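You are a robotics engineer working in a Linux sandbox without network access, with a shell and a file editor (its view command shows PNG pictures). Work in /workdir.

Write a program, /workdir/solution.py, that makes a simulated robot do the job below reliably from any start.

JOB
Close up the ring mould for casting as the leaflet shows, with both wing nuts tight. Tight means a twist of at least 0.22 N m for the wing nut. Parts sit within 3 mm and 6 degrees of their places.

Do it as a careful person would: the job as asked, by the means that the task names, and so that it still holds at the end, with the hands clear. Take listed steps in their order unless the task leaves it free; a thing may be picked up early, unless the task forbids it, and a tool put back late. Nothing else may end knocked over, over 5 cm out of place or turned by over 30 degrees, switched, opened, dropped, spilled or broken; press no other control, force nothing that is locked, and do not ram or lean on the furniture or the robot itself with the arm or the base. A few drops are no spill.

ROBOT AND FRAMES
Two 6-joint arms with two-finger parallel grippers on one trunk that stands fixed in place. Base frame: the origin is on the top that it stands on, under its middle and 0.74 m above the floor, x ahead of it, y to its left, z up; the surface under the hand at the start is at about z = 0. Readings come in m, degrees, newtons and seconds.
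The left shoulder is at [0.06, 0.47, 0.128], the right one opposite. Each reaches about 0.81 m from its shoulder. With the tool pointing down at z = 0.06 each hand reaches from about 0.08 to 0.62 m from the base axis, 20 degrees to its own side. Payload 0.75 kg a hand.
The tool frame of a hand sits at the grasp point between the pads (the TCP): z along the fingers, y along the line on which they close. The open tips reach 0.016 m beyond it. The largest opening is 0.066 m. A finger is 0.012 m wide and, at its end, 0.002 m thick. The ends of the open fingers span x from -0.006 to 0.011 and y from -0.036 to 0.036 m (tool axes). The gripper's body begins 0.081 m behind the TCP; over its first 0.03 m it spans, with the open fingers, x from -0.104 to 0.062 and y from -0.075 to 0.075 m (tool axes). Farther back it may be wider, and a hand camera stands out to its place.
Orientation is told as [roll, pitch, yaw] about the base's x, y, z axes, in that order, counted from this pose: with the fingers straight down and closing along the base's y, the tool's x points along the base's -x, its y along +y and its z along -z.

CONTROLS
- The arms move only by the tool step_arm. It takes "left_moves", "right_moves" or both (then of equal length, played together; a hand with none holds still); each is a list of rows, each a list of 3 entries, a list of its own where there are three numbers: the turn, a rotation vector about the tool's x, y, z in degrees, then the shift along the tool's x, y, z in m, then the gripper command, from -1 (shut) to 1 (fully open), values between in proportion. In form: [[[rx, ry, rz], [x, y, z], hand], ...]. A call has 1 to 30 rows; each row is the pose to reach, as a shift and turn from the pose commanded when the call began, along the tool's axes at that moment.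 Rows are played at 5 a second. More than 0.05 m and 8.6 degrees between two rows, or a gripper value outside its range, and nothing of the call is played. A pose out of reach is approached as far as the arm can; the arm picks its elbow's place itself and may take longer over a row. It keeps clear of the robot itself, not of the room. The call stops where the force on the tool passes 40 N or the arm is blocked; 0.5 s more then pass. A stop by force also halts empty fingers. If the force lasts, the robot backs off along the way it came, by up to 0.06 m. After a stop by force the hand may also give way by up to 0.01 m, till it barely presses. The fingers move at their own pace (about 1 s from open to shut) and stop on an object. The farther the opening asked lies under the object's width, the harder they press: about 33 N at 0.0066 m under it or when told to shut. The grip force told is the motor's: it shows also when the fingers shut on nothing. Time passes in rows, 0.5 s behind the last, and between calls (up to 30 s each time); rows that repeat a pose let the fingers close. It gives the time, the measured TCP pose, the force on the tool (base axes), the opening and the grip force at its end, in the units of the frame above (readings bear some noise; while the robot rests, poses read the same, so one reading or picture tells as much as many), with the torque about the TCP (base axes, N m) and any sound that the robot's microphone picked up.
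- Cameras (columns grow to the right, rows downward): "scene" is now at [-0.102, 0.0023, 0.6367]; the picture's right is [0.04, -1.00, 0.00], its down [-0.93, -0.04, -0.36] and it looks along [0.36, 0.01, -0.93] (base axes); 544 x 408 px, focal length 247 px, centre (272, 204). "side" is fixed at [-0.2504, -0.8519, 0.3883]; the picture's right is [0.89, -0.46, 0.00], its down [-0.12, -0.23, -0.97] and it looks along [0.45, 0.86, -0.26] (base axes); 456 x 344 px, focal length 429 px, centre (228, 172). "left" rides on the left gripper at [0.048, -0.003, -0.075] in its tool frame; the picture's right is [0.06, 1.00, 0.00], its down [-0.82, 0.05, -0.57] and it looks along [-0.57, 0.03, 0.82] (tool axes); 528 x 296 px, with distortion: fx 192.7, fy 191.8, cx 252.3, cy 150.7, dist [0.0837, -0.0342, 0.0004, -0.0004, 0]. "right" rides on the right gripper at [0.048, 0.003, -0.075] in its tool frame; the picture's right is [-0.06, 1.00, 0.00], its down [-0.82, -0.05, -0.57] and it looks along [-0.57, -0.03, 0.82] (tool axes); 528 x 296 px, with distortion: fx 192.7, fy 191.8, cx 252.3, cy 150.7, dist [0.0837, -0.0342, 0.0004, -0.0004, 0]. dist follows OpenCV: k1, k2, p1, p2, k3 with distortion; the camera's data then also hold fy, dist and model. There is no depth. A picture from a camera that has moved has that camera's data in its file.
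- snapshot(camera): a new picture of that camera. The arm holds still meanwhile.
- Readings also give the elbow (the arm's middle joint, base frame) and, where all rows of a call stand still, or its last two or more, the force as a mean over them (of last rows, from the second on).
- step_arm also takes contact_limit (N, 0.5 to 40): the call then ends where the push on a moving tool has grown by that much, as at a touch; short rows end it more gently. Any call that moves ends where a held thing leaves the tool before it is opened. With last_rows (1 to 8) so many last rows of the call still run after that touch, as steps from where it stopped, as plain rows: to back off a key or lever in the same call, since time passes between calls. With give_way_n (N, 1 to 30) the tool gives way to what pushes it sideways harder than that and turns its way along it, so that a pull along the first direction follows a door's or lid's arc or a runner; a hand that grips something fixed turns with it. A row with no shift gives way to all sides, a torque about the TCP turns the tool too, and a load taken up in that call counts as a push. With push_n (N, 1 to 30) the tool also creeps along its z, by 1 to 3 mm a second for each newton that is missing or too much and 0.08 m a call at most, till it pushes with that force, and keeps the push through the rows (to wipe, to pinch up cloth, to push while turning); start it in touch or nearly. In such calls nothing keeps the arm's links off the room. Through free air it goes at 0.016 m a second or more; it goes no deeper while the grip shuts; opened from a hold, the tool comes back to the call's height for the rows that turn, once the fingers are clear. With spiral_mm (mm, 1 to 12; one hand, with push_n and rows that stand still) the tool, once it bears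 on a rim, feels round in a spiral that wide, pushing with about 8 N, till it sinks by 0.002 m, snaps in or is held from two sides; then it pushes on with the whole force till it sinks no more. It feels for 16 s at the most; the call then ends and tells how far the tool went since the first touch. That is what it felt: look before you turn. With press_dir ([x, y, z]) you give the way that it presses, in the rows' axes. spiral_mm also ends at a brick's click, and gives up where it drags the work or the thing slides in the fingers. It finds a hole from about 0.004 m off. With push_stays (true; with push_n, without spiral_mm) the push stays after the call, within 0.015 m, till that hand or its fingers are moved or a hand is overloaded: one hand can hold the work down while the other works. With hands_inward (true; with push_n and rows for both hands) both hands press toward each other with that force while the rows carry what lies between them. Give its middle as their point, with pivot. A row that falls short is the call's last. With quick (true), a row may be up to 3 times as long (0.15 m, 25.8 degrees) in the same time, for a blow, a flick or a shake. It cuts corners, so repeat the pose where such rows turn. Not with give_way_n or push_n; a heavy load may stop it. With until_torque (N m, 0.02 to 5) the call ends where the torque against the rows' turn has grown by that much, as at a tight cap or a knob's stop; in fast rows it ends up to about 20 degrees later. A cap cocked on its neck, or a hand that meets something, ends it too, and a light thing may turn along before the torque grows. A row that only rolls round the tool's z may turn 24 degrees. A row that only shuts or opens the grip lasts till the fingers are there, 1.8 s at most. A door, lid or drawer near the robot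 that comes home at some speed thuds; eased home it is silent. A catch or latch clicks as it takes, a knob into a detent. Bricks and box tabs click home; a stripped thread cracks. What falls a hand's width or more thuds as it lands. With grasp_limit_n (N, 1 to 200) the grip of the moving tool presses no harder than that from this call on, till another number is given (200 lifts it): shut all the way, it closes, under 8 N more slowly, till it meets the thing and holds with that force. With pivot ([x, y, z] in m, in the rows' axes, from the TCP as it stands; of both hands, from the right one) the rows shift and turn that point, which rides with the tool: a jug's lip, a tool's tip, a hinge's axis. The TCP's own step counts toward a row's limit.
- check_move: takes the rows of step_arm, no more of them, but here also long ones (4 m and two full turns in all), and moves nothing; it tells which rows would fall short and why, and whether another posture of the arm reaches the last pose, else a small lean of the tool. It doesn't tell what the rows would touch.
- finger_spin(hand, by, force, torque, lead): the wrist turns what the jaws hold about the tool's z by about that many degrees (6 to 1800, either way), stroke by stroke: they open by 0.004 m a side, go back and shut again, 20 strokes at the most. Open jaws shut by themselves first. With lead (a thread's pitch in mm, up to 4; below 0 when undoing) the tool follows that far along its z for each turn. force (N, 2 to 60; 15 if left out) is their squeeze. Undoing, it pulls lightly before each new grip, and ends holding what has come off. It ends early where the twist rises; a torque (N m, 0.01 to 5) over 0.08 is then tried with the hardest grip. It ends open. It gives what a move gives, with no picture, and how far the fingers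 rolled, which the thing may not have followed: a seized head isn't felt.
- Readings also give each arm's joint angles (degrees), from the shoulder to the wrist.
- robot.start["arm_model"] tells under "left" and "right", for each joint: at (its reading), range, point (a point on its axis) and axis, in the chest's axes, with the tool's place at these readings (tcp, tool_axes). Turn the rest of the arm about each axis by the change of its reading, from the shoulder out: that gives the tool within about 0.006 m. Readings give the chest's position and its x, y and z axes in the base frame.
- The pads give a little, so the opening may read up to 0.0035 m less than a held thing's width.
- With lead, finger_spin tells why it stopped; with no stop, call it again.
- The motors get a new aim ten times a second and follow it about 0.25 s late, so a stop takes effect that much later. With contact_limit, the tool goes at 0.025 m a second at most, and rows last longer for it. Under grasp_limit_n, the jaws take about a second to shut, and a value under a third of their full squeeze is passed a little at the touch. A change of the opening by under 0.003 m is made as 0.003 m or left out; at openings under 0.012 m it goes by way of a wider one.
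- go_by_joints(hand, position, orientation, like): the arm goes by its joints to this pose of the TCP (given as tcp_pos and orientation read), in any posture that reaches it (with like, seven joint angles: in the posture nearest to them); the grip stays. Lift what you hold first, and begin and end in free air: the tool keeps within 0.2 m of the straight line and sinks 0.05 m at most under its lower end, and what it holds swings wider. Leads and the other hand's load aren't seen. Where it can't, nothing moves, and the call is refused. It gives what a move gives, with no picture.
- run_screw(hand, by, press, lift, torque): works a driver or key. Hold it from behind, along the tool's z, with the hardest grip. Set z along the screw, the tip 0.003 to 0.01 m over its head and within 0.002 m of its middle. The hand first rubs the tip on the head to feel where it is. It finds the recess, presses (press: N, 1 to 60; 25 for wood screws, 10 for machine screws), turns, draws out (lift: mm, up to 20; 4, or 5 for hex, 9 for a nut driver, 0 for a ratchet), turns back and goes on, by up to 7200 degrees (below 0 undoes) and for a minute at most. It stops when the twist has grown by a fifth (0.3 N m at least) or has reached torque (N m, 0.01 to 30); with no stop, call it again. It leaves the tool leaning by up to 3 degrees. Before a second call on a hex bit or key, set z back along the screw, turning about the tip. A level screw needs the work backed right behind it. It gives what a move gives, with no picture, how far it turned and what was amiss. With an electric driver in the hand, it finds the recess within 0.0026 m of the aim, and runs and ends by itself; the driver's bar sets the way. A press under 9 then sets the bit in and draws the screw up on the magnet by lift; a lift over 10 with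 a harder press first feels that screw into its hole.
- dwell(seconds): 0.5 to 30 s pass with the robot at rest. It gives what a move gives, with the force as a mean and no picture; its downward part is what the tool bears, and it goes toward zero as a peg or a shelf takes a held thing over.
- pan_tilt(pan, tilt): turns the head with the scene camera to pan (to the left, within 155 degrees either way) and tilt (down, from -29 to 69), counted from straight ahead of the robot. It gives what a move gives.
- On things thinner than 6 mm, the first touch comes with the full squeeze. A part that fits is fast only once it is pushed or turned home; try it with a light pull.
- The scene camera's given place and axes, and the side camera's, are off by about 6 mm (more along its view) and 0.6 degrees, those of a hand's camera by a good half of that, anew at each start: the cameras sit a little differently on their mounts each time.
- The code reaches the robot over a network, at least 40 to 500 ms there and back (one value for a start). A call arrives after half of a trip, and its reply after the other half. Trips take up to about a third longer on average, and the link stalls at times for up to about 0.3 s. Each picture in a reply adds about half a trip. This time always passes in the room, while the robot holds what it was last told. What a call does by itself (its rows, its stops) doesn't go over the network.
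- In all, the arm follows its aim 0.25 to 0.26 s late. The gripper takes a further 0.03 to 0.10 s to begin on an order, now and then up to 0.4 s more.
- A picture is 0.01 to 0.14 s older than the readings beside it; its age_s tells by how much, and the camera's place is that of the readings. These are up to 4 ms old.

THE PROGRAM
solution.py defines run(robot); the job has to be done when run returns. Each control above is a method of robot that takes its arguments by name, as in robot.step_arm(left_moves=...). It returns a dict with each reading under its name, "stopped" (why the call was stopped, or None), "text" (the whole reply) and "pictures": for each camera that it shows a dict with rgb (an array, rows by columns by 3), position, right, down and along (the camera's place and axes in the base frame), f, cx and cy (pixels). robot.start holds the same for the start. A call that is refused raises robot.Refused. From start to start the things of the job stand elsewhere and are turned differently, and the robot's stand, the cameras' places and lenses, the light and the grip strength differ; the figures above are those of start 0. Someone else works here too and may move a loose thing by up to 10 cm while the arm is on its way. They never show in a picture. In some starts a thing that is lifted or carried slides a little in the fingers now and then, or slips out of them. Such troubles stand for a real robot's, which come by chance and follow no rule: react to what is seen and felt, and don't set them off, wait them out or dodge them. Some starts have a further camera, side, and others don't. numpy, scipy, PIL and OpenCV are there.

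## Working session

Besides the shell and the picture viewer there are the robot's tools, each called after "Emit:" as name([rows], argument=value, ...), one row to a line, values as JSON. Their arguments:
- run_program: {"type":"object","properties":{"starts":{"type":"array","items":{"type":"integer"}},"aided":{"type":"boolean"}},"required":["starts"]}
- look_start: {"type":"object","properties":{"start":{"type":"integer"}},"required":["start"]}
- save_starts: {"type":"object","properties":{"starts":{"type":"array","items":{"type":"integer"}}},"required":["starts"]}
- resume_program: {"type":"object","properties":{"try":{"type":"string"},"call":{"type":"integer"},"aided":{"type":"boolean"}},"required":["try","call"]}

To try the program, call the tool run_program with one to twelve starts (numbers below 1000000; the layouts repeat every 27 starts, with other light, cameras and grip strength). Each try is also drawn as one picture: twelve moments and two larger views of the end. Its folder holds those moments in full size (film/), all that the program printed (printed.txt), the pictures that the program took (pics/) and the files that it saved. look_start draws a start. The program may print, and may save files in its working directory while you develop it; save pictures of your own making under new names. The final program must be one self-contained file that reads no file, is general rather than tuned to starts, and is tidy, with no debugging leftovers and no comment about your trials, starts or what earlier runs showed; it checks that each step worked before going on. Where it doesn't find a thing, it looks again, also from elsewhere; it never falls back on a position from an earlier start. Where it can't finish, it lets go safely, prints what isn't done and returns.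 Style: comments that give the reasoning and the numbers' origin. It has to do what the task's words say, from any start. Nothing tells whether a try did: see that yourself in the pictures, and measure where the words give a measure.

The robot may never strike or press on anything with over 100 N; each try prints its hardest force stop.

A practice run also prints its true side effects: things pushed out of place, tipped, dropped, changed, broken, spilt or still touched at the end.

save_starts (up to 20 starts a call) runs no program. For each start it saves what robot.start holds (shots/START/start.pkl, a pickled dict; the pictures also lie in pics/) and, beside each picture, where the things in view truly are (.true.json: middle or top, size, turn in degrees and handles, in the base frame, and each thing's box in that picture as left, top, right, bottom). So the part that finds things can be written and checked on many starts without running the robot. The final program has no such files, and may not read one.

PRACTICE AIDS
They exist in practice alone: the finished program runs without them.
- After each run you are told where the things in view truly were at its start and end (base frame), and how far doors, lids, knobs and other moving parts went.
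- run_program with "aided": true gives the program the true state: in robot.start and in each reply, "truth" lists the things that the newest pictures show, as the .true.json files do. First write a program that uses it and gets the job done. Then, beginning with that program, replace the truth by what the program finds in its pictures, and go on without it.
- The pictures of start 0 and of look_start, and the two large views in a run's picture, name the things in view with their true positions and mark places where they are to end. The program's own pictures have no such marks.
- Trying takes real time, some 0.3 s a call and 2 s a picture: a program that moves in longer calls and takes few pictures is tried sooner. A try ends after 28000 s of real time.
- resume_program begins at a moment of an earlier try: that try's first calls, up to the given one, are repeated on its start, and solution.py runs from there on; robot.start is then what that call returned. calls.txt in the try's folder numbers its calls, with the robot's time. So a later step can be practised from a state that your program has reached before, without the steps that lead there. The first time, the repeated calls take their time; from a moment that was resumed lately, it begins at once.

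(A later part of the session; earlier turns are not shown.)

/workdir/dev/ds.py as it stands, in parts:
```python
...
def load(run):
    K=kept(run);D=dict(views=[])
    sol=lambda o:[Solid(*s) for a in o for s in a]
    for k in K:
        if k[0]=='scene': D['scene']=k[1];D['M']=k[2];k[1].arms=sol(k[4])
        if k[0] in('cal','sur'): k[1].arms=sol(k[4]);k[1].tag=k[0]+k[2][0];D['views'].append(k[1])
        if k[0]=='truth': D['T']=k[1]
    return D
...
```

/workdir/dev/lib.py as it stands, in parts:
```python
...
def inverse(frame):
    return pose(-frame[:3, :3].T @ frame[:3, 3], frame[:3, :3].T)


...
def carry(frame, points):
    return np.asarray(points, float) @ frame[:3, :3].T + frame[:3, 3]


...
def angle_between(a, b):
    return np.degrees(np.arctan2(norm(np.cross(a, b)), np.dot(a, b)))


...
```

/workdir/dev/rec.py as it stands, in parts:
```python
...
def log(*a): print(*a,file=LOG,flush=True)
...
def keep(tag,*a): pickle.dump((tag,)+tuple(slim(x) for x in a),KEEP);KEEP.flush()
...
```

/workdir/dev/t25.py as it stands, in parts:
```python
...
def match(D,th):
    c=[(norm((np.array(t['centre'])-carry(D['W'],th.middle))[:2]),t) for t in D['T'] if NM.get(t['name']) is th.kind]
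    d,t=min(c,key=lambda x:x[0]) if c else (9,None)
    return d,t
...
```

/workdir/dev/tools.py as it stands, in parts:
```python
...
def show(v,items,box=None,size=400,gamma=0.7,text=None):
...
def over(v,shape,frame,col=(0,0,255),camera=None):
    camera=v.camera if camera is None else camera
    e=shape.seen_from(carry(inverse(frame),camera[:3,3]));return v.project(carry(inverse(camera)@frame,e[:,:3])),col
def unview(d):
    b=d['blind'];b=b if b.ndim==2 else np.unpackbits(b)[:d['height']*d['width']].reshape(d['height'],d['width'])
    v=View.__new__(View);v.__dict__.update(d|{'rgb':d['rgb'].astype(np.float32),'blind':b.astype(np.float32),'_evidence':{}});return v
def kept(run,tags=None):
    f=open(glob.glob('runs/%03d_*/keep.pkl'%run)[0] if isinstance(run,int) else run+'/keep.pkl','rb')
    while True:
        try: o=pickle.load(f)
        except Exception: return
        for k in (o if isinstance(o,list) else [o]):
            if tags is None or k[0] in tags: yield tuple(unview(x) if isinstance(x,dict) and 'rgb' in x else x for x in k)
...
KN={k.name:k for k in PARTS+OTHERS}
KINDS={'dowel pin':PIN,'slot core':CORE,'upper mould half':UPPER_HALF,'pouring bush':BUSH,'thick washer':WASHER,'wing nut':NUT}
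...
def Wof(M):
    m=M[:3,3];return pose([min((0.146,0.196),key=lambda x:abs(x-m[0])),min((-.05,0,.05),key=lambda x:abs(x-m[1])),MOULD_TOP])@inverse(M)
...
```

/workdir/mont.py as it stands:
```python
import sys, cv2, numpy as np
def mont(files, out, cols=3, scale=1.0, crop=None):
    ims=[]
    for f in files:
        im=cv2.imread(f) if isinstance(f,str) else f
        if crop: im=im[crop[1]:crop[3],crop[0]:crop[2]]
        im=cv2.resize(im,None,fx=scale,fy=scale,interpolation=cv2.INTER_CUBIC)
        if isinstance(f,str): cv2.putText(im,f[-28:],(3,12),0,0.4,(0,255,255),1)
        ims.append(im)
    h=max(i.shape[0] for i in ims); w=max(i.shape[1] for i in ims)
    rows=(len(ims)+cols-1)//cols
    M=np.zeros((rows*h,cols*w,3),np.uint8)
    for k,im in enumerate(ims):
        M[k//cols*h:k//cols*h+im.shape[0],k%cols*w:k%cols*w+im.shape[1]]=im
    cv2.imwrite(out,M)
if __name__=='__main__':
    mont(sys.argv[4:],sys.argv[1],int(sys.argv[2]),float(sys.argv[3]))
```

```bash
cd /workdir; grep -n "PLAN" runs/035_start12/log.txt | cut -c1-170; awk '/PLAN slot core/{c++} c>=4' runs/035_start12/log.txt | cut -c1-220 | head -70
```

```text
28:PLAN dowel pin left -5.5 lean 0 cost 0.0 open 24 pin(123,214)0.93 -> [232.73  80.44  12.01] 0.3s call 59
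41:PLAN dowel pin left -5.7 lean 0 cost 0.0 open 24 pin(282,124)0.93 -> [159.47 -77.91  12.01] 0.6s call 88
54:PLAN slot core left -5.5 lean 0 cost 0.0 open 30 core(325,90)1.09 -> [223.94  36.39  12.01] 0.2s call 124
67:PLAN slot core left -5.5 lean 0 cost 0.0 open 30 core(2,228)0.78 -> [167.94  36.13  12.01] 0.1s call 150
80:PLAN slot core left -5.6 lean 0 cost 0.0 open 30 core(102,90)0.77 -> [168.27 -33.87  12.01] 0.3s call 175
93:PLAN slot core right -8.6 lean 0 cost 1.5 open 52 core(264,-38)0.99 -> [224.27 -33.6   12.01] 1.3s call 206
97:PLAN slot core right -5.6 lean 0 cost 0.0 open 30 core(295,-85)1.05 -> [224.27 -33.6   12.01] 0.2s call 211
106:PLAN slot core right -23.8 lean 70 cost 4.7 open 52 coreL(274,-78)0.89 -> [320.   74.5   8. ] STOPOVER 52.3s call 228
117:PLAN slot core right -13.4 lean 48 cost 4.7 open 52 coreL(320,60)1.00 -> [224.27 -33.6   12.01] 0.7s call 249
PLAN slot core right -8.6 lean 0 cost 1.5 open 52 core(264,-38)0.99 -> [224.27 -33.6   12.01] 1.3s call 206
  take_in right [ 0.26 -0.04  0.08] 7/7 0.5s []
HITCH in find_again : the slot core isn't where it was t 450.1 call 211
CHECKPOINT 211 t 450.1 
PLAN slot core right -5.6 lean 0 cost 0.0 open 30 core(295,-85)1.05 -> [224.27 -33.6   12.01] 0.2s call 211
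  take_in right [ 0.29 -0.09  0.07] 7/7 1.2s []
  again [-0.05  0.27  0.49  0.11 -0.23 -0.49] sh 0.78 mk 0.40 from plan [-0.06  0.27 -0.16  0.05 -0.34 -0.49] T[-0.2  0.7  1. ] tilt 0 yaw 97.0
  reached [-0.29  0.23  0.16  0.19 -0.22 -0.33] [-0.1 -0.4  2.7]
STOPPED step_arm stopped in row 6 (right hand): the held thing left the tool; the commanded pose is now the measured one
HITCH in check_hold : the slot core slipped out of the fingers t 479.3 call 224
  take_in right [ 0.3  -0.12  0.17] 7/7 1.7s []
surveyed ['half(268,-311)0.85', 'nut(259,-131)1.04', 'nut(134,-149)0.93', 'wash(79,-317)0.88', 'wash(116,-96)0.86', 'coreL(274,-78)0.89', 'bush(28,309)0.84']
CHECKPOINT 228 t 491.3 
PLAN slot core right -23.8 lean 70 cost 4.7 open 52 coreL(274,-78)0.89 -> [320.   74.5   8. ] STOPOVER 52.3s call 228
  take_in right [ 0.29 -0.07  0.06] 7/7 0.4s []
  again [ 0.11 -0.16  5.18  1.66 -2.29 -0.08] sh 0.81 mk 0.39 from plan [ 0.11 -0.16  5.18  2.1  -3.53 -0.12] T[ 1.  -0.2  0.1] tilt 90 yaw 114.0
  reached [-0.07 -0.03  0.06  0.53 -0.09 -0.17] [ 4.2  6.3 -1.2]
  picked 0.0372 32.9 hold [ 0.09  0.    0.03 -0.21 -0.01  0.11]
  hold [-0.  0.  0.  0.  0. -1.] 0.0372 T[-0.5 -0.2  1. ] tilt 90 yaw 0.0
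  lined 3 [-0.2  -0.29  1.11]
  hold [ 0. -0. -0.  0.  0. -0.] 0.0372 T[-0.9 -0.9  1. ] tilt 89 yaw 0.0
  lowered [ 0.76  1.75 -0.91] [1.7 3.5 8.5]
  set down
CHECKPOINT 249 t 557.0 
PLAN slot core right -13.4 lean 48 cost 4.7 open 52 coreL(320,60)1.00 -> [224.27 -33.6   12.01] 0.7s call 249
  take_in right [0.32 0.02 0.05] 7/7 0.3s []
  again [-0.08  0.02  1.59  0.18 -0.09 -0.31] sh 0.98 mk 0.38 from plan [-0.08  0.02  0.39 -0.04  2.29 -0.33] T[-0.2 -0.4  0.3] tilt 90 yaw 0.0
  reached [-0.02 -0.09  0.02  0.03 -0.42  0.62] [-3.6 -4.4  1.4]
  picked 0.0372 33.3 hold [ 0.08  0.01 -0.07 -1.3  -0.03  0.11]
  sight right [-0.    0.09 -0.06  0.06  0.41  0.94] sh 0.94 mk 0.35
  hold [-0.28 -6.15  0.26  0.72 -0.12 -1.08] 0.0372 T[-0.3  0.7  2. ] tilt 178 yaw -90.0
  lined 11 [0.89 0.76 1.28]
  hold [ 0.06 -0.38  0.11 -6.75  0.18  0.09] 0.0372 T[6.8 0.4 1.8] tilt 172 yaw -90.0
  BLOCKED [-6.71 -0.45  6.71] [2.8 1.  6.6]
  sight right [-0.   -0.02 -0.01 -0.1   0.09  0.21] sh 0.98 mk 0.35
  hold [-0.   0.  -0.  -0.   0.  -0.5] 0.0372 T[7.1 0.6 2.4] tilt 172 yaw -90.0
  lined 7 [ 0.09 -0.06  0.93]
  hold [-0.   -0.   -0.    0.    0.    0.25] 0.0372 T[7.  0.5 2.3] tilt 171 yaw -90.0
  BLOCKED [-0.11 -0.56  8.22] [-0.9 -3.9  5.7]
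  sight right [ 0.02  0.06 -0.01 -0.03 -0.09  0.09] sh 0.94 mk 0.34
  hold [ 0.   -0.   -0.    0.    0.   -0.25] 0.0372 T[7.1 0.9 2.2] tilt 171 yaw -90.0
  lined 3 [-0.24 -0.03  1.52]
  hold [ 0.    0.    0.   -0.    0.    0.25] 0.0372 T[7.  1.  2.1] tilt 171 yaw -90.0
  BLOCKED [-0.34  0.03  8.38] [-0.3 -1.3  5. ]
  sight right [ 0.03  0.01 -0.07 -0.03 -0.17  0.12] sh 0.96 mk 0.35
  hold [ 0.   -0.   -0.    0.   -0.   -0.25] 0.0372 T[7.3 0.2 2.1] tilt 171 yaw -90.0
  lined 3 [ 0.13 -0.19  1.91]
  hold [ 0.   -0.   -0.    0.   -0.    0.25] 0.0372 T[7.1 0.9 2.2] tilt 171 yaw -91.0
  BLOCKED [0.14 0.1  8.3 ] [2.3 2.5 6.1]
  sight right [ 0.03  0.04 -0.01 -0.03 -0.04  0.08] sh 0.97 mk 0.36
  hold [-0.    0.   -0.    0.    0.   -0.25] 0.0372 T[7.6 0.3 2.3] tilt 172 yaw -90.0
  lined 7 [-0.02  0.01  1.7 ]
  hold [ 0.    0.   -0.    0.    0.    0.25] 0.0372 T[7.1 0.1 2.2] tilt 171 yaw -90.0
  BLOCKED [-0.17  0.57  8.26] [-6.4 -7.8  5. ]
  sight right [ 0.03  0.01 -0.03 -0.18  0.02  0.18] sh 0.99 mk 0.37
  hold [ 0.   -0.   -0.    0.    0.   -0.25] 0.0372 T[6.8 0.  2. ] tilt 172 yaw -90.0
  lined 3 [-0.24 -0.42  2.99]
  hold [-0.   -0.    0.   -0.    0.    0.25] 0.0372 T[6.7 0.8 2.5] tilt 172 yaw -90.0
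  BLOCKED [0.32 0.48 8.02] [-3.5 -5.7  5.4]
HITCH in insert : the slot core doesn't go into its seat t 687.2 call 333
HITCH in travel : the right arm has no free way t 687.2 call 333
HITCH in travel : the right arm has no free way t 687.2 call 333
HITCH in travel : the right arm has no free way t 687.2 call 333
HITCH in travel : the right arm has no free way t 687.2 call 333
HITCH in travel : the right arm has no free way t 687.2 call 333
HITCH in travel : the right arm has no free way t 687.2 call 333
HITCH in travel : the right arm has no free way t 687.2 call 333
HITCH in travel : the right arm has no free way t 687.2 call 333
HITCH in travel : the right arm has no free way t 687.2 call 333
HITCH in travel : the right arm has no free way t 687.2 call 333
```

```bash
cd /workdir; cat dev/tools.py; sed -n '/PLAN upper/,$p' runs/035_start26/log.txt | cut -c1-240 | head -50
```

```text
import os,sys,pickle,glob;os.chdir('/workdir');sys.path[:0]=['/workdir','/workdir/dev']
from lib import *
from mont import mont
np.set_printoptions(precision=2,suppress=True,linewidth=170)
def show(v,items,box=None,size=400,gamma=0.7,text=None):
    if box is None:
        uv=np.vstack([i[0] for i in items]);c=(uv.min(0)+uv.max(0))/2;r=max((uv.max(0)-uv.min(0)).max()/2+8,16);box=(c[0]-r,c[1]-r,2*r,2*r)
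    if box=='all': box=(0,0,v.width,v.height)
    S=size/box[2];im=(255*(v.rgb[...,::-1]/255.)**gamma).astype(np.uint8)
    im=cv2.warpAffine(im,np.array([[S,0,-S*box[0]],[0,S,-S*box[1]]],float),(size,int(round(box[3]*S))),flags=cv2.INTER_CUBIC)
    for uv,col in items:
        for u in (uv-box[:2])*S:
            if np.all(abs(u)<3000): cv2.circle(im,(int(u[0]*8),int(u[1]*8)),9,col,-1,cv2.LINE_AA,3)
    if text: cv2.putText(im,str(text),(3,14),0,0.45,(0,255,255),1)
    return im
def over(v,shape,frame,col=(0,0,255),camera=None):
    camera=v.camera if camera is None else camera
    e=shape.seen_from(carry(inverse(frame),camera[:3,3]));return v.project(carry(inverse(camera)@frame,e[:,:3])),col
def unview(d):
    b=d['blind'];b=b if b.ndim==2 else np.unpackbits(b)[:d['height']*d['width']].reshape(d['height'],d['width'])
    v=View.__new__(View);v.__dict__.update(d|{'rgb':d['rgb'].astype(np.float32),'blind':b.astype(np.float32),'_evidence':{}});return v
def kept(run,tags=None):
    f=open(glob.glob('runs/%03d_*/keep.pkl'%run)[0] if isinstance(run,int) else run+'/keep.pkl','rb')
    while True:
        try: o=pickle.load(f)
        except Exception: return
        for k in (o if isinstance(o,list) else [o]):
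            if tags is None or k[0] in tags: yield tuple(unview(x) if isinstance(x,dict) and 'rgb' in x else x for x in k)
def crop(v,p,r=45,size=300,gamma=0.7,items=(),text=None):
    c=v.pixels(np.array(p,float));return show(v,list(items),(c[0]-r,c[1]-r,2*r,2*r),size,gamma,text)
KN={k.name:k for k in PARTS+OTHERS}
KINDS={'dowel pin':PIN,'slot core':CORE,'upper mould half':UPPER_HALF,'pouring bush':BUSH,'thick washer':WASHER,'wing nut':NUT}
def unplain(p): return None if p is None else Thing(KN[p[0]],p[1],KN[p[0]].rests[p[2]],p[3])
def Wof(M):
    m=M[:3,3];return pose([min((0.146,0.196),key=lambda x:abs(x-m[0])),min((-.05,0,.05),key=lambda x:abs(x-m[1])),MOULD_TOP])@inverse(M)
def dm(t): return np.r_[np.degrees(t[:3]),t[3:]*1e3]
def upright(T,M):
    "true upright things on the table, in the run's frame"
    out=[]
    for t in T:
        k=KINDS.get(t['name'])
        if k and t['tilt']<3 and t['foot_top_z'][0]<0.002: out.append(Thing(k,inverse(Wof(M))@shift(*t['centre'][:2])@turn(Z,t['yaw']-(90 if k in(CORE,UPPER_HALF) else 0))))
    return out
PLAN upper half right -5.1 lean 0 cost 0.0 open 50 half(112,-250)0.96 -> [142.96  49.41  23.97] 0.1s call 271
  take_in right [ 0.11 -0.25  0.08] 6/6 1.2s ['half(112,-248)0.69']
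  again [-0.11 -0.1  -0.18  1.92 -4.74 -0.33] sh 0.95 mk 0.36 from plan [-0.11 -0.1  -0.42  1.34 -3.15 -0.33] T[ 0.6 -0.8  0.4] tilt 0 yaw 103.0
  reached [-0.04 -0.07  0.03 -0.17  0.25 -0.21] [0.2 1.7 1.9]
  picked 0.0357 29.0 hold [ 0.21  0.13  0.32  0.29 -0.07 -0.43]
STOPPED step_arm stopped in row 10 (right hand): the held thing left the tool; the commanded pose is now the measured one
HITCH in travel : the right arm was stopped on its way t 479.6 call 283
HITCH in check_hold : the upper half slipped out of the fingers t 479.6 call 283
  take_in right [ 0.24 -0.12  0.17] 5/6 1.1s []
  take_in right [ 0.12 -0.24  0.17] 5/6 1.5s []
  take_in left [0.12 0.24 0.17] 5/6 0.6s []
  take_in right [ 0.24 -0.3   0.17] 5/6 1.4s []
  take_in right [ 0.06 -0.18  0.17] 5/6 0.8s []
  take_in left [0.24 0.24 0.17] 5/6 0.8s []
  take_in left [0.06 0.12 0.17] 5/6 0.9s []
  take_in right [ 0.36 -0.42  0.17] 5/6 1.0s []
  take_in left [0.18 0.24 0.17] 5/6 0.7s []
  take_in right [ 0.36 -0.36  0.17] 5/6 1.5s []
  take_in left [0.36 0.3  0.17] 5/6 1.3s []
  take_in right [ 0.3  -0.42  0.17] 5/6 0.7s []
  take_in left [0.3  0.54 0.17] 5/6 0.6s []
  take_in right [ 0.06 -0.24  0.17] 5/6 1.5s []
  take_in right [ 0.3  -0.06  0.17] 5/6 1.7s []
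  take_in left [0.06 0.18 0.17] 5/6 1.1s []
surveyed ['bush(-24,131)1.07', 'wash(102,210)1.03', 'wash(261,123)1.03', 'nut(4,-238)0.93', 'nutL(283,-15)0.82']
CHECKPOINT 343 t 660.1 
STRAYS [] 32s
HITCH in choose : no upper half was found t 660.1 call 343
  take_in left [ 0.06 -0.06  0.17] 6/6 1.9s ['half(149,-142)0.67']
  take_in left [-0.    0.18  0.17] 6/6 1.6s []
surveyed ['half(148,-143)0.71', 'bush(-24,131)1.08', 'wash(102,210)1.04', 'wash(260,123)1.02', 'nut(4,-238)0.93', 'nutL(283,-15)0.82']
CHECKPOINT 348 t 704.5 
PLAN upper half right -5.1 lean 0 cost 0.0 open 50 half(148,-143)0.71 -> [142.96  49.41  23.97] 0.1s call 348
  take_in right [ 0.15 -0.14  0.08] 6/6 1.0s ['half(148,-143)0.67']
HITCH in find_again : the upper half isn't where it was t 714.6 call 351
  take_in right [ 0.12 -0.18  0.17] 5/6 1.3s []
  take_in right [ 0.12 -0.06  0.17] 5/6 1.4s []
  take_in right [ 0.18 -0.24  0.17] 5/6 0.5s []
  take_in right [ 0.12 -0.12  0.17] 5/6 1.3s []
  take_in right [ 0.36 -0.36  0.17] 5/6 1.2s []
  take_in left [0.12 0.24 0.17] 5/6 0.9s []
  take_in right [ 0.3  -0.42  0.17] 5/6 0.8s []
  take_in right [ 0.06 -0.24  0.17] 5/6 1.9s []
  take_in left [0.24 0.24 0.17] 5/6 0.8s []
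  take_in right [ 0.36 -0.42  0.17] 5/6 1.4s []
  take_in left [0.24 0.54 0.17] 5/6 0.5s []
  take_in left [0.06 0.18 0.17] 5/6 1.0s []
  take_in right [ 0.06 -0.24  0.17] 5/6 0.9s []
  take_in left [0.36 0.3  0.17] 5/6 1.1s []
  take_in right [ 0.24 -0.3   0.17] 5/6 1.2s []
```

View /workdir/runs/035_start26/film.png

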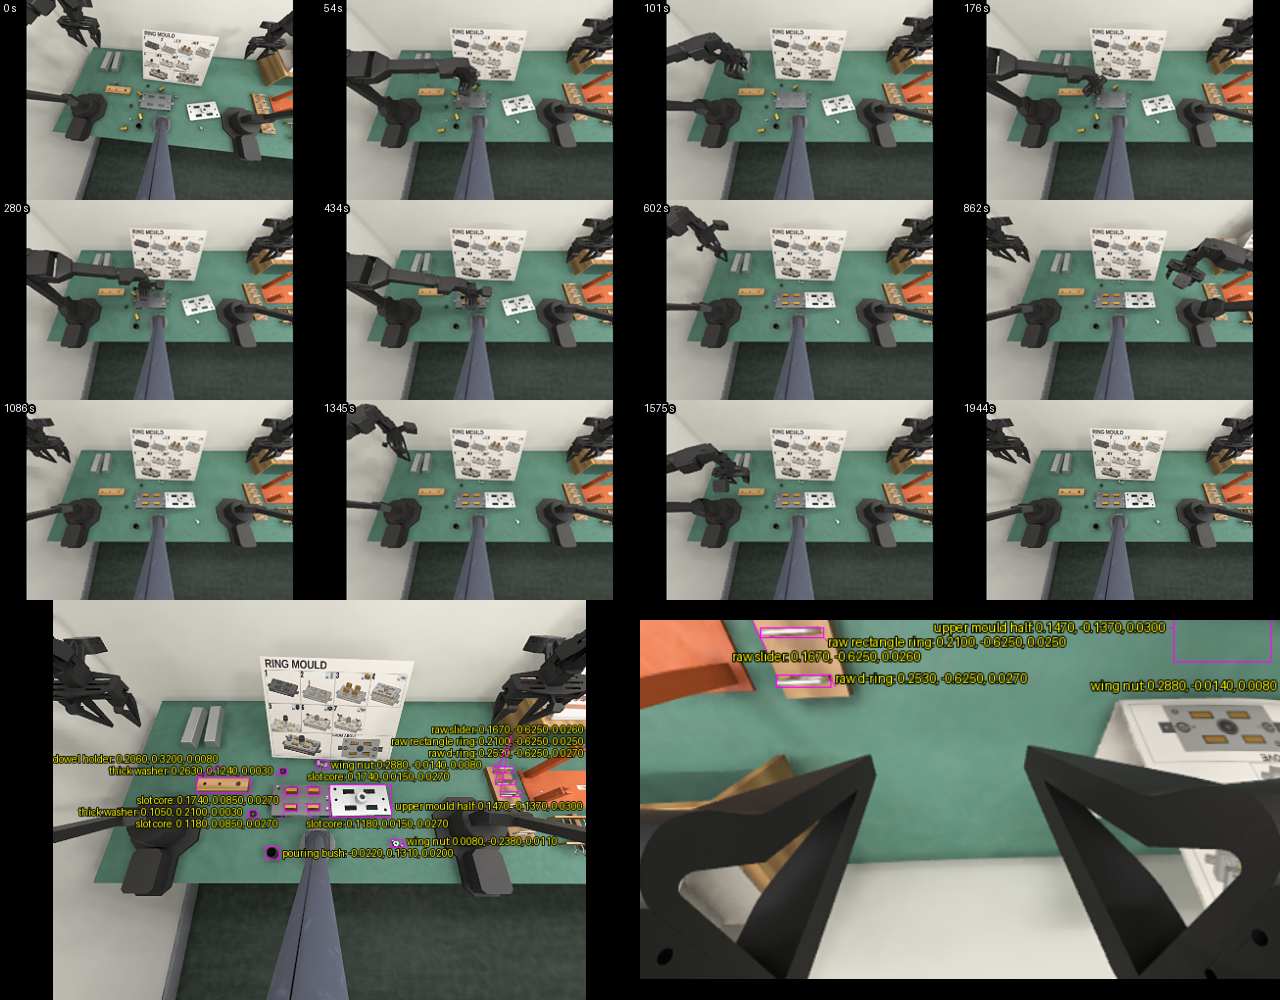

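```bash
cd /workdir; for s in 19 22 26 18; do echo "=== $s"; python3 - <<E
import re
t=open('runs/035_start$s/log.txt').read().split('\nPLAN ')
for b in t[1:]:
    if 'BLOCKED' in b:
        for l in b.split('\n'):
            if not re.match(r'  (sight|take_in|again|reached)|CHECK|surv',l): print(l[:130])
E
done
```

```text
=== 19
dowel pin left -5.5 lean 0 cost 0.0 open 24 pin(146,274)0.87 -> [229.76  81.07  11.97] 0.2s call 41
  picked 0.0087 26.1 hold [-0.03  0.04  0.03  0.68  0.01  0.11]
  hold [ 0.  0. -0.  0.  0.  2.] 0.0087 T[ 0.8 -0.6 -1.7] tilt 0 yaw 133.0
  lined 3 [-0.05 -0.41  1.56]
  hold [0. 0. 0. 0. 0. 2.] 0.0087 T[ 0.6  0.2 -3.4] tilt 0 yaw 133.0
  BLOCKED [-0.64 -0.23  3.41] [-0.5  1.4 12.7]
  hold [-0.  -0.   0.   0.   0.   0.5] 0.0087 T[ 0.5  0.1 -4.1] tilt 0 yaw 133.0
  lined 3 [-0.21 -0.36  2.04]
  hold [-0.    0.   -0.    0.    0.   -0.25] 0.0087 T[ 0.4  0.3 -3.2] tilt 1 yaw 133.0
  BLOCKED [-0.46 -0.26  3.22] [-2.5  2.8 13.8]
  hold [-0.  0.  0.  0.  0.  0.] 0.0087 T[ 1.2 -0.2 -3.7] tilt 1 yaw 133.0
  lined 3 [ 0.26 -0.63  3.29]
  hold [ 0.  -0.  -0.  -0.   0.   0.5] 0.0087 T[ 0.2  0.1 -3.6] tilt 1 yaw 133.0
  BLOCKED [ 0.48 -1.14 15.64] [-0.3 -0.5 13.2]
  hold [ 0.   0.   0.   0.  -0.  -0.5] 0.0087 T[ 0.9 -0.6 -2.8] tilt 1 yaw 133.0
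  lined 7 [ 0.04 -0.2   2.18]
  hold [-0.  -0.   0.   0.   0.   0.5] 0.0087 T[ 0.8 -0.1 -3.7] tilt 1 yaw 133.0
  BLOCKED [0.54 0.12 3.65] [-1.4  4.2 11.4]
  hold [-0.   0.   0.   0.   0.  -0.5] 0.0087 T[ 0.6  0.1 -3.3] tilt 1 yaw 133.0
  lined 3 [-0.12 -0.4   2.03]
  hold [-0. -0.  0.  0.  0.  0.] 0.0087 T[ 0.7 -0.  -2.9] tilt 1 yaw 133.0
  lowered [-0.68 -1.27  2.95] [-1.3  1.9 10.9]
  seat [ 0.09  0.05  0.01  0.06 -0.07 -0.23] sh 0.86 mk 0.09 T[0. 0. 0.] tilt 0 yaw 133.0 t 190.8
slot core left -5.5 lean 0 cost 0.0 open 30 core(134,157)0.99 -> [221.15  36.99  11.97] 0.1s call 153
  picked 0.0154 26.0 hold [ 0.09 -0.09 -0.03  0.39 -0.03 -0.89]
  hold [ 0.   -0.    0.    0.    0.    1.75] 0.0154 T[ 0.8 -1.9 -1.6] tilt 0 yaw 90.0
  lined 7 [-0.02 -0.51  2.13]
  hold [-0.  0. -0.  0.  0.  2.] 0.0154 T[ 1.  -2.6 -2.6] tilt 1 yaw 90.0
  BLOCKED [ 0.02 -0.47 12.14] [ 0.1 -0.9 10.4]
  hold [-0. -0. -0.  0.  0.  1.] 0.0154 T[ 1.2 -2.7 -4.3] tilt 1 yaw 90.0
  lined 3 [ 0.3  -0.62  3.86]
  hold [-0.    0.   -0.    0.    0.   -0.75] 0.0154 T[ 0.9 -2.3 -3.5] tilt 2 yaw 90.0
  BLOCKED [ 0.16 -0.78 12.03] [-0.8  0.  13. ]
  hold [-0. -0. -0.  0.  0.  0.] 0.0154 T[ 1.1 -2.3 -3.4] tilt 2 yaw 90.0
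  lined 3 [0.78 0.08 3.83]
  hold [ 0.    0.    0.   -0.    0.    0.25] 0.0154 T[ 1.  -1.9 -3.3] tilt 0 yaw 90.0
  BLOCKED [ 0.73 -1.11 12.81] [ 0.1 -0.3 13.5]
  hold [ 0.92  0.16 -0.27 -0.03 -2.35 -3.55] 0.0154 T[ 1.7  0.6 -0.3] tilt 0 yaw 90.0
  lined 7 [-0.13  0.08  1.7 ]
  hold [-0.   0.  -0.   0.   0.   0.5] 0.0154 T[ 1.3  0.3 -0.2] tilt 1 yaw 90.0
  lowered [-0.01 -0.29  0.67] [ 0.4 -0.3  6.4]
  seat [-0.25 -0.09 -0.36 -0.42  0.5  -0.58] sh 0.95 mk 0.43 T[-0.   0.   0.5] tilt 0 yaw 90.0 t 308.7
slot core left -8.2 lean 15 cost 2.5 open 52 core(85,297)1.08 -> [221.78 -33.01  11.97] 0.6s call 261
  picked 0.0375 25.6 hold [ 0.11 -0.26 -0.23 -0.21 -0.01 -0.82]
  hold [0.   0.   0.   0.   0.   8.75] 0.0375 T[ 0.7 -0.2 -7.6] tilt 0 yaw -90.0
  lined 3 [-0.09  0.16  2.11]
  hold [ 0. -0.  0.  0.  0. -1.] 0.0375 T[ 0.1  0.2 -5.6] tilt 0 yaw -90.0
  BLOCKED [-0.01 -0.16  6.12] [-3.1  1.3 12.7]
  hold [ 0.  -0.  -0.   0.  -0.   0.5] 0.0375 T[ 0.8  0.  -6.5] tilt 0 yaw -90.0
  lined 3 [ 0.01 -0.05  2.97]
  hold [ 0. -0.  0.  0.  0.  0.] 0.0375 T[ 0.   0.4 -6.1] tilt 0 yaw -90.0
  BLOCKED [ 0.01 -0.36  6.63] [-1.2  1.5 11.8]
  hold [-0.   0.  -0.   0.   0.   0.5] 0.0375 T[ 0.8  0.1 -7.2] tilt 1 yaw -90.0
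  lined 11 [-1.47  0.36 -1.5 ]
  hold [ 0.02  0.72 -0.04 -1.65  0.02 -5.76] 0.0375 T[ 1.4  0.2 -0.9] tilt 1 yaw -90.0
  lowered [-2.89 -0.17  1.36] [-3.2  2.  11.5]
  seat [ 0.11  0.02  0.27  0.45 -0.18 -1.07] sh 0.95 mk 0.52 T[ 0.  -0.   0.5] tilt 0 yaw -90.0 t 432.6
=== 22
slot core left -9.0 lean 15 cost 2.5 open 52 core(209,410)0.92 -> [224.02  34.72  12.  ] 1.3s call 191
  picked 0.0374 27.2 hold [ 0.08 -0.06  0.03 -0.58 -0.03 -0.43]
  hold [-0. -0. -0.  0.  0.  2.] 0.0374 T[ 0.7  1.  -1.1] tilt 0 yaw 90.0
  lined 7 [0.01 0.77 1.76]
  hold [ 0.    0.    0.    0.   -0.    1.75] 0.0374 T[ 0.3  0.8 -2.6] tilt 0 yaw 90.0
  BLOCKED [-0.36 -0.76  3.11] [ 0.6 -0.8 12.5]
  hold [-0.  0. -0.  0. -0. -2.] 0.0374 T[ 0.8  1.3 -1.3] tilt 0 yaw 90.0
  lined 3 [-0.15 -0.21  2.68]
  hold [ 0.  0. -0.  0.  0.  2.] 0.0374 T[-0.1  0.4 -2.8] tilt 0 yaw 90.0
  BLOCKED [ 0.04 -0.44  3.26] [ 1.7 -0.5 10.8]
  hold [-0.   -0.   -0.    0.    0.   -1.75] 0.0374 T[-0.2  0.8 -0.9] tilt 0 yaw 90.0
  lined 3 [-0.14  0.07  0.88]
  hold [-0.  0.  0.  0.  0.  2.] 0.0374 T[ 0.   0.6 -2.9] tilt 0 yaw 90.0
  BLOCKED [-1.39 -0.56  3.45] [-0.9  1.9  8.6]
  hold [ 0. -0. -0.  0.  0.  0.] 0.0374 T[ 0.7  0.8 -3.4] tilt 0 yaw 90.0
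  lined 7 [ 0.67 -0.35  1.19]
  hold [0.  0.  0.  0.  0.  0.5] 0.0374 T[ 0.5  0.  -3.4] tilt 0 yaw 90.0
  BLOCKED [ 0.81 -0.14  3.93] [0.8 1.3 5.4]
  hold [-0.    0.    0.    0.    0.   -1.75] 0.0374 T[-0.   0.6 -0.5] tilt 0 yaw 90.0
  lined 7 [0.29 0.14 2.24]
  hold [-0. -0. -0.  0.  0.  2.] 0.0374 T[ 0.5  0.9 -3.7] tilt 0 yaw 91.0
  BLOCKED [ 0.44 -0.27 13.19] [ 1.1  0.8 13.1]
  hold [ 0. -0. -0.  0.  0. -2.] 0.0374 T[ 0.7  0.5 -1.8] tilt 1 yaw 90.0
  lined 7 [ 0.55 -0.43  3.08]
  hold [-0.   -0.    0.    0.    0.    0.75] 0.0374 T[ 0.2  1.  -2.2] tilt 0 yaw 90.0
  lowered [-0.22  0.28  2.66] [ 0.5  1.8 10.3]
  seat [ 0.19  0.16 -0.11 -0.01 -0.47 -0.9 ] sh 0.95 mk 0.46 T[-0.  -0.   0.5] tilt 0 yaw 90.0 t 475.1
washer right -9.2 lean 0 cost 0.0 open 38 wash(56,-137)1.00 -> [196.3  78.9  37. ] 2.8s call 418
  picked 0.023 27.1 hold [ 0.09 -0.   -0.37  0.15 -0.    0.08]
  stud [ 0.   -0.    0.   -0.83 -1.11  0.  ] sh 0.79 mk 0.19 [-0.83 -1.11]
  hold [ 0.   0.  -0.   0.   0.  -1.5] 0.0224 T[0.7 1.6 1.9] tilt 0 yaw 84.0
  lined 11 [-1.05 -0.79  2.55]
  hold [ 0.   -0.   -0.    0.    0.    0.25] 0.0224 T[0.7 1.2 1.6] tilt 1 yaw 85.0
  BLOCKED [0.14 3.91 9.92] [1.  2.8 6.7]
  hold [ 0.   -0.    0.    0.    0.   -1.25] 0.0224 T[0.5 1.7 2.5] tilt 1 yaw 85.0
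  lined 7 [-0.52  0.09  0.56]
  hold [ 0.  -0.  -0.   0.   0.   1.5] 0.0224 T[0.9 1.9 1.5] tilt 1 yaw 85.0
  BLOCKED [-0.02  0.24  4.97] [-0.2 -0.1  1.9]
  hold [-0.  -0.  -0.   0.   0.  -1.5] 0.0224 T[1.  1.7 3.2] tilt 1 yaw 85.0
  lined 3 [-0.19  0.46  4.2 ]
  hold [-0.    0.   -0.    0.    0.    1.25] 0.0224 T[1.3 1.5 2.4] tilt 1 yaw 85.0
  BLOCKED [-0.74  0.65  9.1 ] [ 2.3  8.3 -0.2]
  hold [-0.  0.  0.  0.  0. -1.] 0.0224 T[0.9 1.4 3.2] tilt 1 yaw 85.0
  lined 3 [ 0.21 -0.68  3.02]
  hold [ 0. -0.  0.  0.  0.  1.] 0.0224 T[0.2 1.6 1.9] tilt 9 yaw 86.0
  BLOCKED [-0.05  1.56  8.58] [-2.4 -6.9  3.4]
  hold [0. 0. 0. 0. 0. 0.] 0.0224 T[0.7 2.1 2.7] tilt 10 yaw 87.0
  lined 11 [ 0.17 -0.42  1.25]
  hold [-0.   -0.    0.    0.    0.    1.75] 0.0224 T[ 0.4  1.4 -0. ] tilt 10 yaw 87.0
  lowered [ 0.39 -1.56  0.54] [1.  1.2 5.6]
  seat [-0.16  0.03 -0.    0.68  0.74 -0.57] sh 1.00 mk 0.61 T[ 1.8  1.1 -0.5] tilt 0 yaw 88.0 t 766.5
=== 26
slot core left -5.5 lean 0 cost 0.0 open 30 core(34,132)1.11 -> [170.85  14.32  11.97] 0.4s call 140
  picked 0.0153 28.9 hold [ 0.27  0.18 -0.01  0.69 -0.08 -1.58]
  hold [-0.    0.    0.    0.    0.   -1.25] 0.0153 T[0.5 1.8 2.2] tilt 0 yaw 90.0
  lined 3 [0.3  0.07 1.64]
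  hold [-0.    0.    0.    0.    0.    0.75] 0.0155 T[1.1 1.6 1.2] tilt 3 yaw 90.0
  BLOCKED [-0.04 -0.67  7.34] [-0.8 -0.3  9. ]
  hold [-0. -0. -0.  0.  0. -0.] 0.0153 T[0.1 1.8 1.9] tilt 4 yaw 90.0
  lined 3 [ 0.54 -0.27  2.13]
  hold [-0. -0.  0.  0. -0.  0.] 0.0153 T[0.3 1.6 1.6] tilt 4 yaw 90.0
  BLOCKED [-0.31 -0.61  6.93] [-0.6  0.1  8.7]
  hold [-0.  -0.  -0.   0.  -0.  -0.5] 0.0153 T[0.2 1.8 1.7] tilt 4 yaw 90.0
  lined 3 [0.25 0.3  1.59]
  hold [-0.  -0.   0.   0.   0.   0.5] 0.0153 T[0.1 1.6 1.5] tilt 4 yaw 90.0
  BLOCKED [-1.39 -0.66  6.96] [-0.2  0.5  9. ]
  hold [-0.    0.    0.    0.   -0.   -0.75] 0.0153 T[0.5 1.6 2.4] tilt 5 yaw 90.0
  lined 3 [ 0.4  -0.34  2.14]
  hold [-0.   -0.   -0.    0.   -0.    0.75] 0.0153 T[1.3 1.6 1.6] tilt 4 yaw 90.0
  BLOCKED [-0.03 -0.62  6.86] [ 0.3 -0.1  7.8]
  hold [-0.   0.   0.  -0.   0.  -0.5] 0.0153 T[0.8 1.8 1.5] tilt 5 yaw 90.0
  lined 3 [-0.03  0.17  2.1 ]
  hold [ 0.  0. -0.  0.  0.  0.] 0.0153 T[0.3 1.7 1.9] tilt 4 yaw 90.0
  BLOCKED [-0.23 -0.01  6.56] [-0.9  1.3  7.8]
  hold [0. 0. 0. 0. 0. 0.] 0.0153 T[-0.1  1.4  2.1] tilt 5 yaw 90.0
  lined 3 [0.39 0.69 1.17]
  hold [ 0.   -0.    0.   -0.   -0.   -0.25] 0.0153 T[0.3 1.3 2.3] tilt 4 yaw 90.0
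  lowered [-0.35 -1.03 -0.82] [-0.7 -1.6  5.2]
  seat [ 0.07  0.63 -0.25  0.13 -0.29 -0.31] sh 0.81 mk 0.38 T[ 0.  -0.   0.5] tilt 0 yaw 90.0 t 381.4
=== 18
dowel pin right -5.5 lean 0 cost 0.0 open 24 pin(273,-108)0.95 -> [155.2  -78.89  11.95] 0.5s call 72
  picked 0.0086 32.9 hold [ 0.1   0.06 -0.1   1.14 -0.03  0.5 ]
  hold [ 0.    0.   -0.    0.    0.    1.25] 0.0086 T[ 0.8  0.4 -0.3] tilt 0 yaw 178.0
  lined 7 [ 0.23 -0.63  1.58]
  hold [ 0.  -0.  -0.   0.   0.   0.5] 0.0086 T[ 0.9  0.7 -1.5] tilt 0 yaw 179.0
  BLOCKED [ 0.13  0.23 11.49] [ 0.6 -1.1  4.5]
  hold [-0.   0.  -0.   0.   0.  -0.5] 0.0086 T[ 0.7  0.4 -0.4] tilt 0 yaw 179.0
  lined 3 [0.28 0.22 1.49]
  hold [-0.    0.   -0.    0.    0.   -0.75] 0.0086 T[0.4 0.1 0.3] tilt 0 yaw 179.0
  lowered [-0.36 -0.1  -0.34] [-0.6 -3.3  7.8]
  seat [-0.17  0.08  0.01  0.11  0.28  0.15] sh 0.76 mk 0.14 T[0. 0. 0.] tilt 0 yaw 179.0 t 242.6
washer left -11.8 lean 0 cost 0.0 open 38 wash(97,-0)0.85 -> [190.77  79.43  36.95] 3.8s call 334
  picked 0.0227 33.2 hold [-0.15 -0.03  0.12 -0.87  0.01  0.54]
  stud [ 0.   -0.   -0.   -0.43 -0.24 -0.  ] sh 0.75 mk 0.11 [-0.43 -0.24]
  hold [-0.  -0.   0.   0.  -0.  -1.5] 0.0227 T[-0.9  0.6  1.9] tilt 0 yaw -78.0
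  lined 3 [ 0.25 -0.36  2.64]
  hold [ 0.  -0.   0.   0.   0.   1.5] 0.0227 T[-0.2  0.4  0.3] tilt 0 yaw -78.0
  BLOCKED [-0.39  0.79 11.23] [-1.4  1.8  8. ]
  hold [-0. -0.  0.  0.  0. -2.] 0.0227 T[-0.2  1.   2.5] tilt 1 yaw -78.0
  lined 3 [ 0.4  -0.22  0.87]
  hold [-0.   -0.    0.    0.    0.    1.25] 0.0227 T[-0.9  1.3  1. ] tilt 0 yaw -78.0
  lowered [ 0.29 -0.06  0.49] [ 0.6 -0.7  2.6]
  seat [-0.07  0.13  0.   -0.32  0.33 -1.26] sh 0.92 mk 0.55 T[-0.6  1.2 -0.5] tilt 0 yaw -78.0 t 673.9
```

```bash
cd /workdir; ls -d runs/*/keep.pkl | awk -F/ '{print $2}' | tr '\n' ' '; cat > dev/u1.py <<'E'
from tools import *
for k in kept('runs/035_start12',['held']):
    print([t for t in k[6] if t['name']=='slot core'][0]);break
E
python3 dev/u1.py
```

```text
007_start1 008_start1 009_start1 010_start1 011_start1 012_start1 013_start34 014_start31 014_start37 014_start40 014_start47 014_start51 015_start0 015_start1 015_start4 016_start0 016_start10 016_start11 016_start9 017_start0 018_start9 019_start9 020_start9 021_start9 022_start9 023_start9 024_start9 025_start9 026_start9 027_start9 028_start1 028_start11 028_start16 028_start20 028_start4 028_start7 029_start4 030_start17 030_start20 030_start21 030_start24 030_start4 030_start7 031_start14 031_start23 031_start25 031_start9 032_start20 033_start14 034_start25 035_start12 035_start15 035_start18 035_start19 035_start22 035_start26 {'name': 'slot core', 'centre': [0.325, 0.089, 0.015], 'size': [0.038, 0.016, 0.029], 'yaw': 132.0, 'tilt': 0, 'foot_top_z': [0.0, 0.029]}
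```

```bash
cd /workdir; cat > dev/u1.py <<'E'
# dataset of in-hand pictures, grouped by carry
from tools import *
D=[]
for d in sorted(glob.glob('runs/0[123]*_start*/keep.pkl')):
    d=d[:-9];n=int(d[5:8])
    if n<14: continue
    last=None;seq=None
    try:
      for k in kept(d,['held']):
        _,v,lens,held,b,tool,T,M=k[:8]
        if not T: break
        kind=KN[held[0]]
        if last is None or not np.allclose(last,b): seq=dict(run=d[5:],kind=kind.name,start=b,recs=[]);D.append(seq)
        last=held[1]
        c=carry(Wof(M)@tool@held[1],Z*kind.height/2)
        TT=[t for t in T if KINDS.get(t['name']) is kind]
        if not TT: continue
        t=min(TT,key=lambda t:norm(np.array(t['centre'])-c))
        true=carry(inverse(Wof(M)@tool),t['centre'])
        vd=v.__dict__|{'rgb':v.rgb.astype(np.uint8),'blind':np.packbits(v.blind>.5),'_evidence':{}}
        seq['recs'].append(dict(view=vd,lens=lens,tool=tool,before=b,after=held[1],true=true,tilt=t['tilt'],yaw=t['yaw'],M=M,T=T))
    except Exception as e: print(d,e)
D=[s for s in D if s['recs']]
pickle.dump(D,open('dev/held.pkl','wb'));print(len(D),sum(len(s['recs']) for s in D))
for kn in KN:
    S=[s for s in D if s['kind']==kn]
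    if not S: continue
    k=KN[kn]
    e0=np.array([s['recs'][0]['true']-carry(s['start'],Z*k.height/2) for s in S])*1e3
    e1=np.array([s['recs'][0]['true']-carry(s['recs'][0]['after'],Z*k.height/2) for s in S])*1e3
    print(kn,len(S),'tool axes: before median',np.median(e0,0),'mad',1.48*np.median(abs(e0-np.median(e0,0)),0),'after',np.median(e1,0),1.48*np.median(abs(e1-np.median(e1,0)),0))
    for s,a,b in zip(S,e0,e1):
        if norm(a)>2.6 or norm(b)>2.8: print('    ',s['run'],'lean %.0f'%angle_between(s['start'][:3,2],-Z),a,b,'tilt',s['recs'][0]['tilt'])
E
python3 dev/u1.py
```

```text
291 719
upper half 22 tool axes: before median [ 0.35 -0.41 -0.82] mad [0.41 0.61 0.49] after [ 0.1  -0.39 -0.95] [0.54 0.63 0.5 ]
     016_start11 lean 0 [ 0.21 -0.77  3.73] [ 0.58 -0.85 -0.02] tilt 1
slot core 98 tool axes: before median [ 0.28 -0.   -0.31] mad [0.82 0.72 0.59] after [ 0.41 -0.01 -0.43] [0.77 0.71 0.89]
     016_start11 lean 0 [0.73 1.04 3.59] [0.43 1.29 3.06] tilt 2
     028_start7 lean 0 [ 0.07 -0.74  3.  ] [ 0.08 -0.73  1.  ] tilt 2
     028_start7 lean 15 [-0.41  0.56  4.05] [ 1.28  0.54 -2.22] tilt 0
     030_start20 lean 0 [ 0.51 -0.94  4.29] [ 0.51 -0.93  0.29] tilt 1
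     030_start24 lean 25 [ 1.43  0.71 -2.15] [ 1.12  0.71 -2.83] tilt 0
     035_start19 lean 15 [ 0.96  0.23 -0.93] [-1.33  0.22  7.52] tilt 0
     035_start26 lean 0 [ 1.81  0.5  -1.  ] [ 1.81  0.51 -2.25] tilt 0
pouring bush 26 tool axes: before median [ 0.53  0.09 -0.95] mad [1.12 0.54 0.73] after [ 0.67  0.03 -0.33] [1.04 0.72 1.15]
     028_start11 lean 0 [ 2.39  1.15 -0.97] [ 2.39  1.15 -0.97] tilt 1
     028_start4 lean 40 [ 2.39  0.42 -1.18] [1.11 0.42 0.37] tilt 1
     028_start7 lean 0 [-2.79  0.01  0.94] [-2.79  0.01  1.44] tilt 6
     030_start21 lean 55 [ 2.62 -0.2  -1.7 ] [ 2.42 -0.2  -1.55] tilt 1
     032_start20 lean 90 [-0.82 -0.03 -1.26] [ 1.76 -0.64 -2.13] tilt 90
     034_start25 lean 90 [ 0.69 -1.04 -3.8 ] [ 0.69 -1.02 -2.05] tilt 88
wing nut 46 tool axes: before median [-0.01 -0.1   0.05] mad [0.75 0.95 0.48] after [-0.03 -0.1  -0.1 ] [0.97 0.95 0.59]
     027_start9 lean 0 [1.64 1.66 1.28] [1.64 1.67 0.03] tilt 0
     028_start16 lean 0 [-1.16  1.11  2.13] [-1.16  1.1   0.63] tilt 2
     030_start4 lean 33 [ 1.33  0.57 -0.08] [ 2.29  0.56 -1.55] tilt 0
     030_start7 lean 0 [-0.14  0.01  3.12] [-0.15  0.01  1.12] tilt 0
washer 42 tool axes: before median [ 0.2  -0.35 -0.23] mad [0.78 0.72 0.63] after [ 0.33 -0.36 -1.27] [0.75 0.7  0.91]
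     016_start0 lean 0 [ 1.61 -1.1   2.44] [ 2.33 -1.13  0.9 ] tilt 1
     028_start11 lean 0 [-0.6 -0.5 -1. ] [-0.6  -0.49 -3.  ] tilt 0
     035_start22 lean 0 [ 0.13 -1.45 -0.66] [ 0.12 -1.46 -2.41] tilt 1
dowel pin 57 tool axes: before median [-0.2  0.1 -0.2] mad [1.03 0.56 0.81] after [-0.04  0.1  -0.09] [1.04 0.58 0.99]
     015_start0 lean 0 [-0.18 -0.23  0.34] [-6.94  0.6  -3.94] tilt 0
     015_start1 lean 15 [-0.26  0.24  0.13] [8.94 0.13 1.86] tilt 0
     015_start4 lean 0 [-0.65 -0.49 -0.89] [ -6.41  -0.65 -12.49] tilt 0
     015_start4 lean 0 [-0.34  0.37  0.66] [-12.74   0.34  -9.38] tilt 0
     028_start7 lean 70 [ 1.21 -0.61  2.39] [ 1.9  -0.6   0.51] tilt 91
     033_start14 lean 90 [ 2.84 -0.76  0.9 ] [ 2.85 -0.76 -5.35] tilt 90
     034_start25 lean 40 [-3.35  0.54  5.72] [0.68 0.6  0.94] tilt 2
     034_start25 lean 48 [-2.04  0.41  2.42] [-0.74  0.41  1.25] tilt 179
```

```bash
cd /workdir; cat > dev/u2.py <<'E'
from tools import *
D=pickle.load(open('dev/held.pkl','rb'))
ims=[]
for s in D:
    if s['run'][:3]=='035' and len(s['recs'])>=6 and s['run'][4:] in('start19','start22','start12'):
        k=KN[s['kind']]
        for r in (s['recs'][0],s['recs'][1]):
            v=unview(r['view'])
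            a=over(v,k.shape,s['start'],(0,255,0),r['lens']);b=over(v,k.shape,r['after'],(0,0,255),r['lens'])
            uv=a[0];c=(uv.min(0)+uv.max(0))/2;rr=max((uv.max(0)-uv.min(0)).max()/2+12,16);box=(c[0]-rr,c[1]-rr,2*rr,2*rr)
            if r is s['recs'][0]: ims.append(show(v,[],box,330,text=s['run']+' '+s['kind']))
            else: ims.append(show(v,[a,b],box,330))
print(len(ims));mont(ims,4) if 0 else None
import inspect;print(inspect.getsource(mont))
rows=[np.hstack(ims[i:i+4]+[np.zeros_like(ims[0])]*(4-len(ims[i:i+4]))) for i in range(0,len(ims),4)];cv2.imwrite('v/a.png',np.vstack(rows))
E
python3 dev/u2.py
```

```text
12
def mont(files, out, cols=3, scale=1.0, crop=None):
    ims=[]
    for f in files:
        im=cv2.imread(f) if isinstance(f,str) else f
        if crop: im=im[crop[1]:crop[3],crop[0]:crop[2]]
        im=cv2.resize(im,None,fx=scale,fy=scale,interpolation=cv2.INTER_CUBIC)
        if isinstance(f,str): cv2.putText(im,f[-28:],(3,12),0,0.4,(0,255,255),1)
        ims.append(im)
    h=max(i.shape[0] for i in ims); w=max(i.shape[1] for i in ims)
    rows=(len(ims)+cols-1)//cols
    M=np.zeros((rows*h,cols*w,3),np.uint8)
    for k,im in enumerate(ims):
        M[k//cols*h:k//cols*h+im.shape[0],k%cols*w:k%cols*w+im.shape[1]]=im
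    cv2.imwrite(out,M)
```

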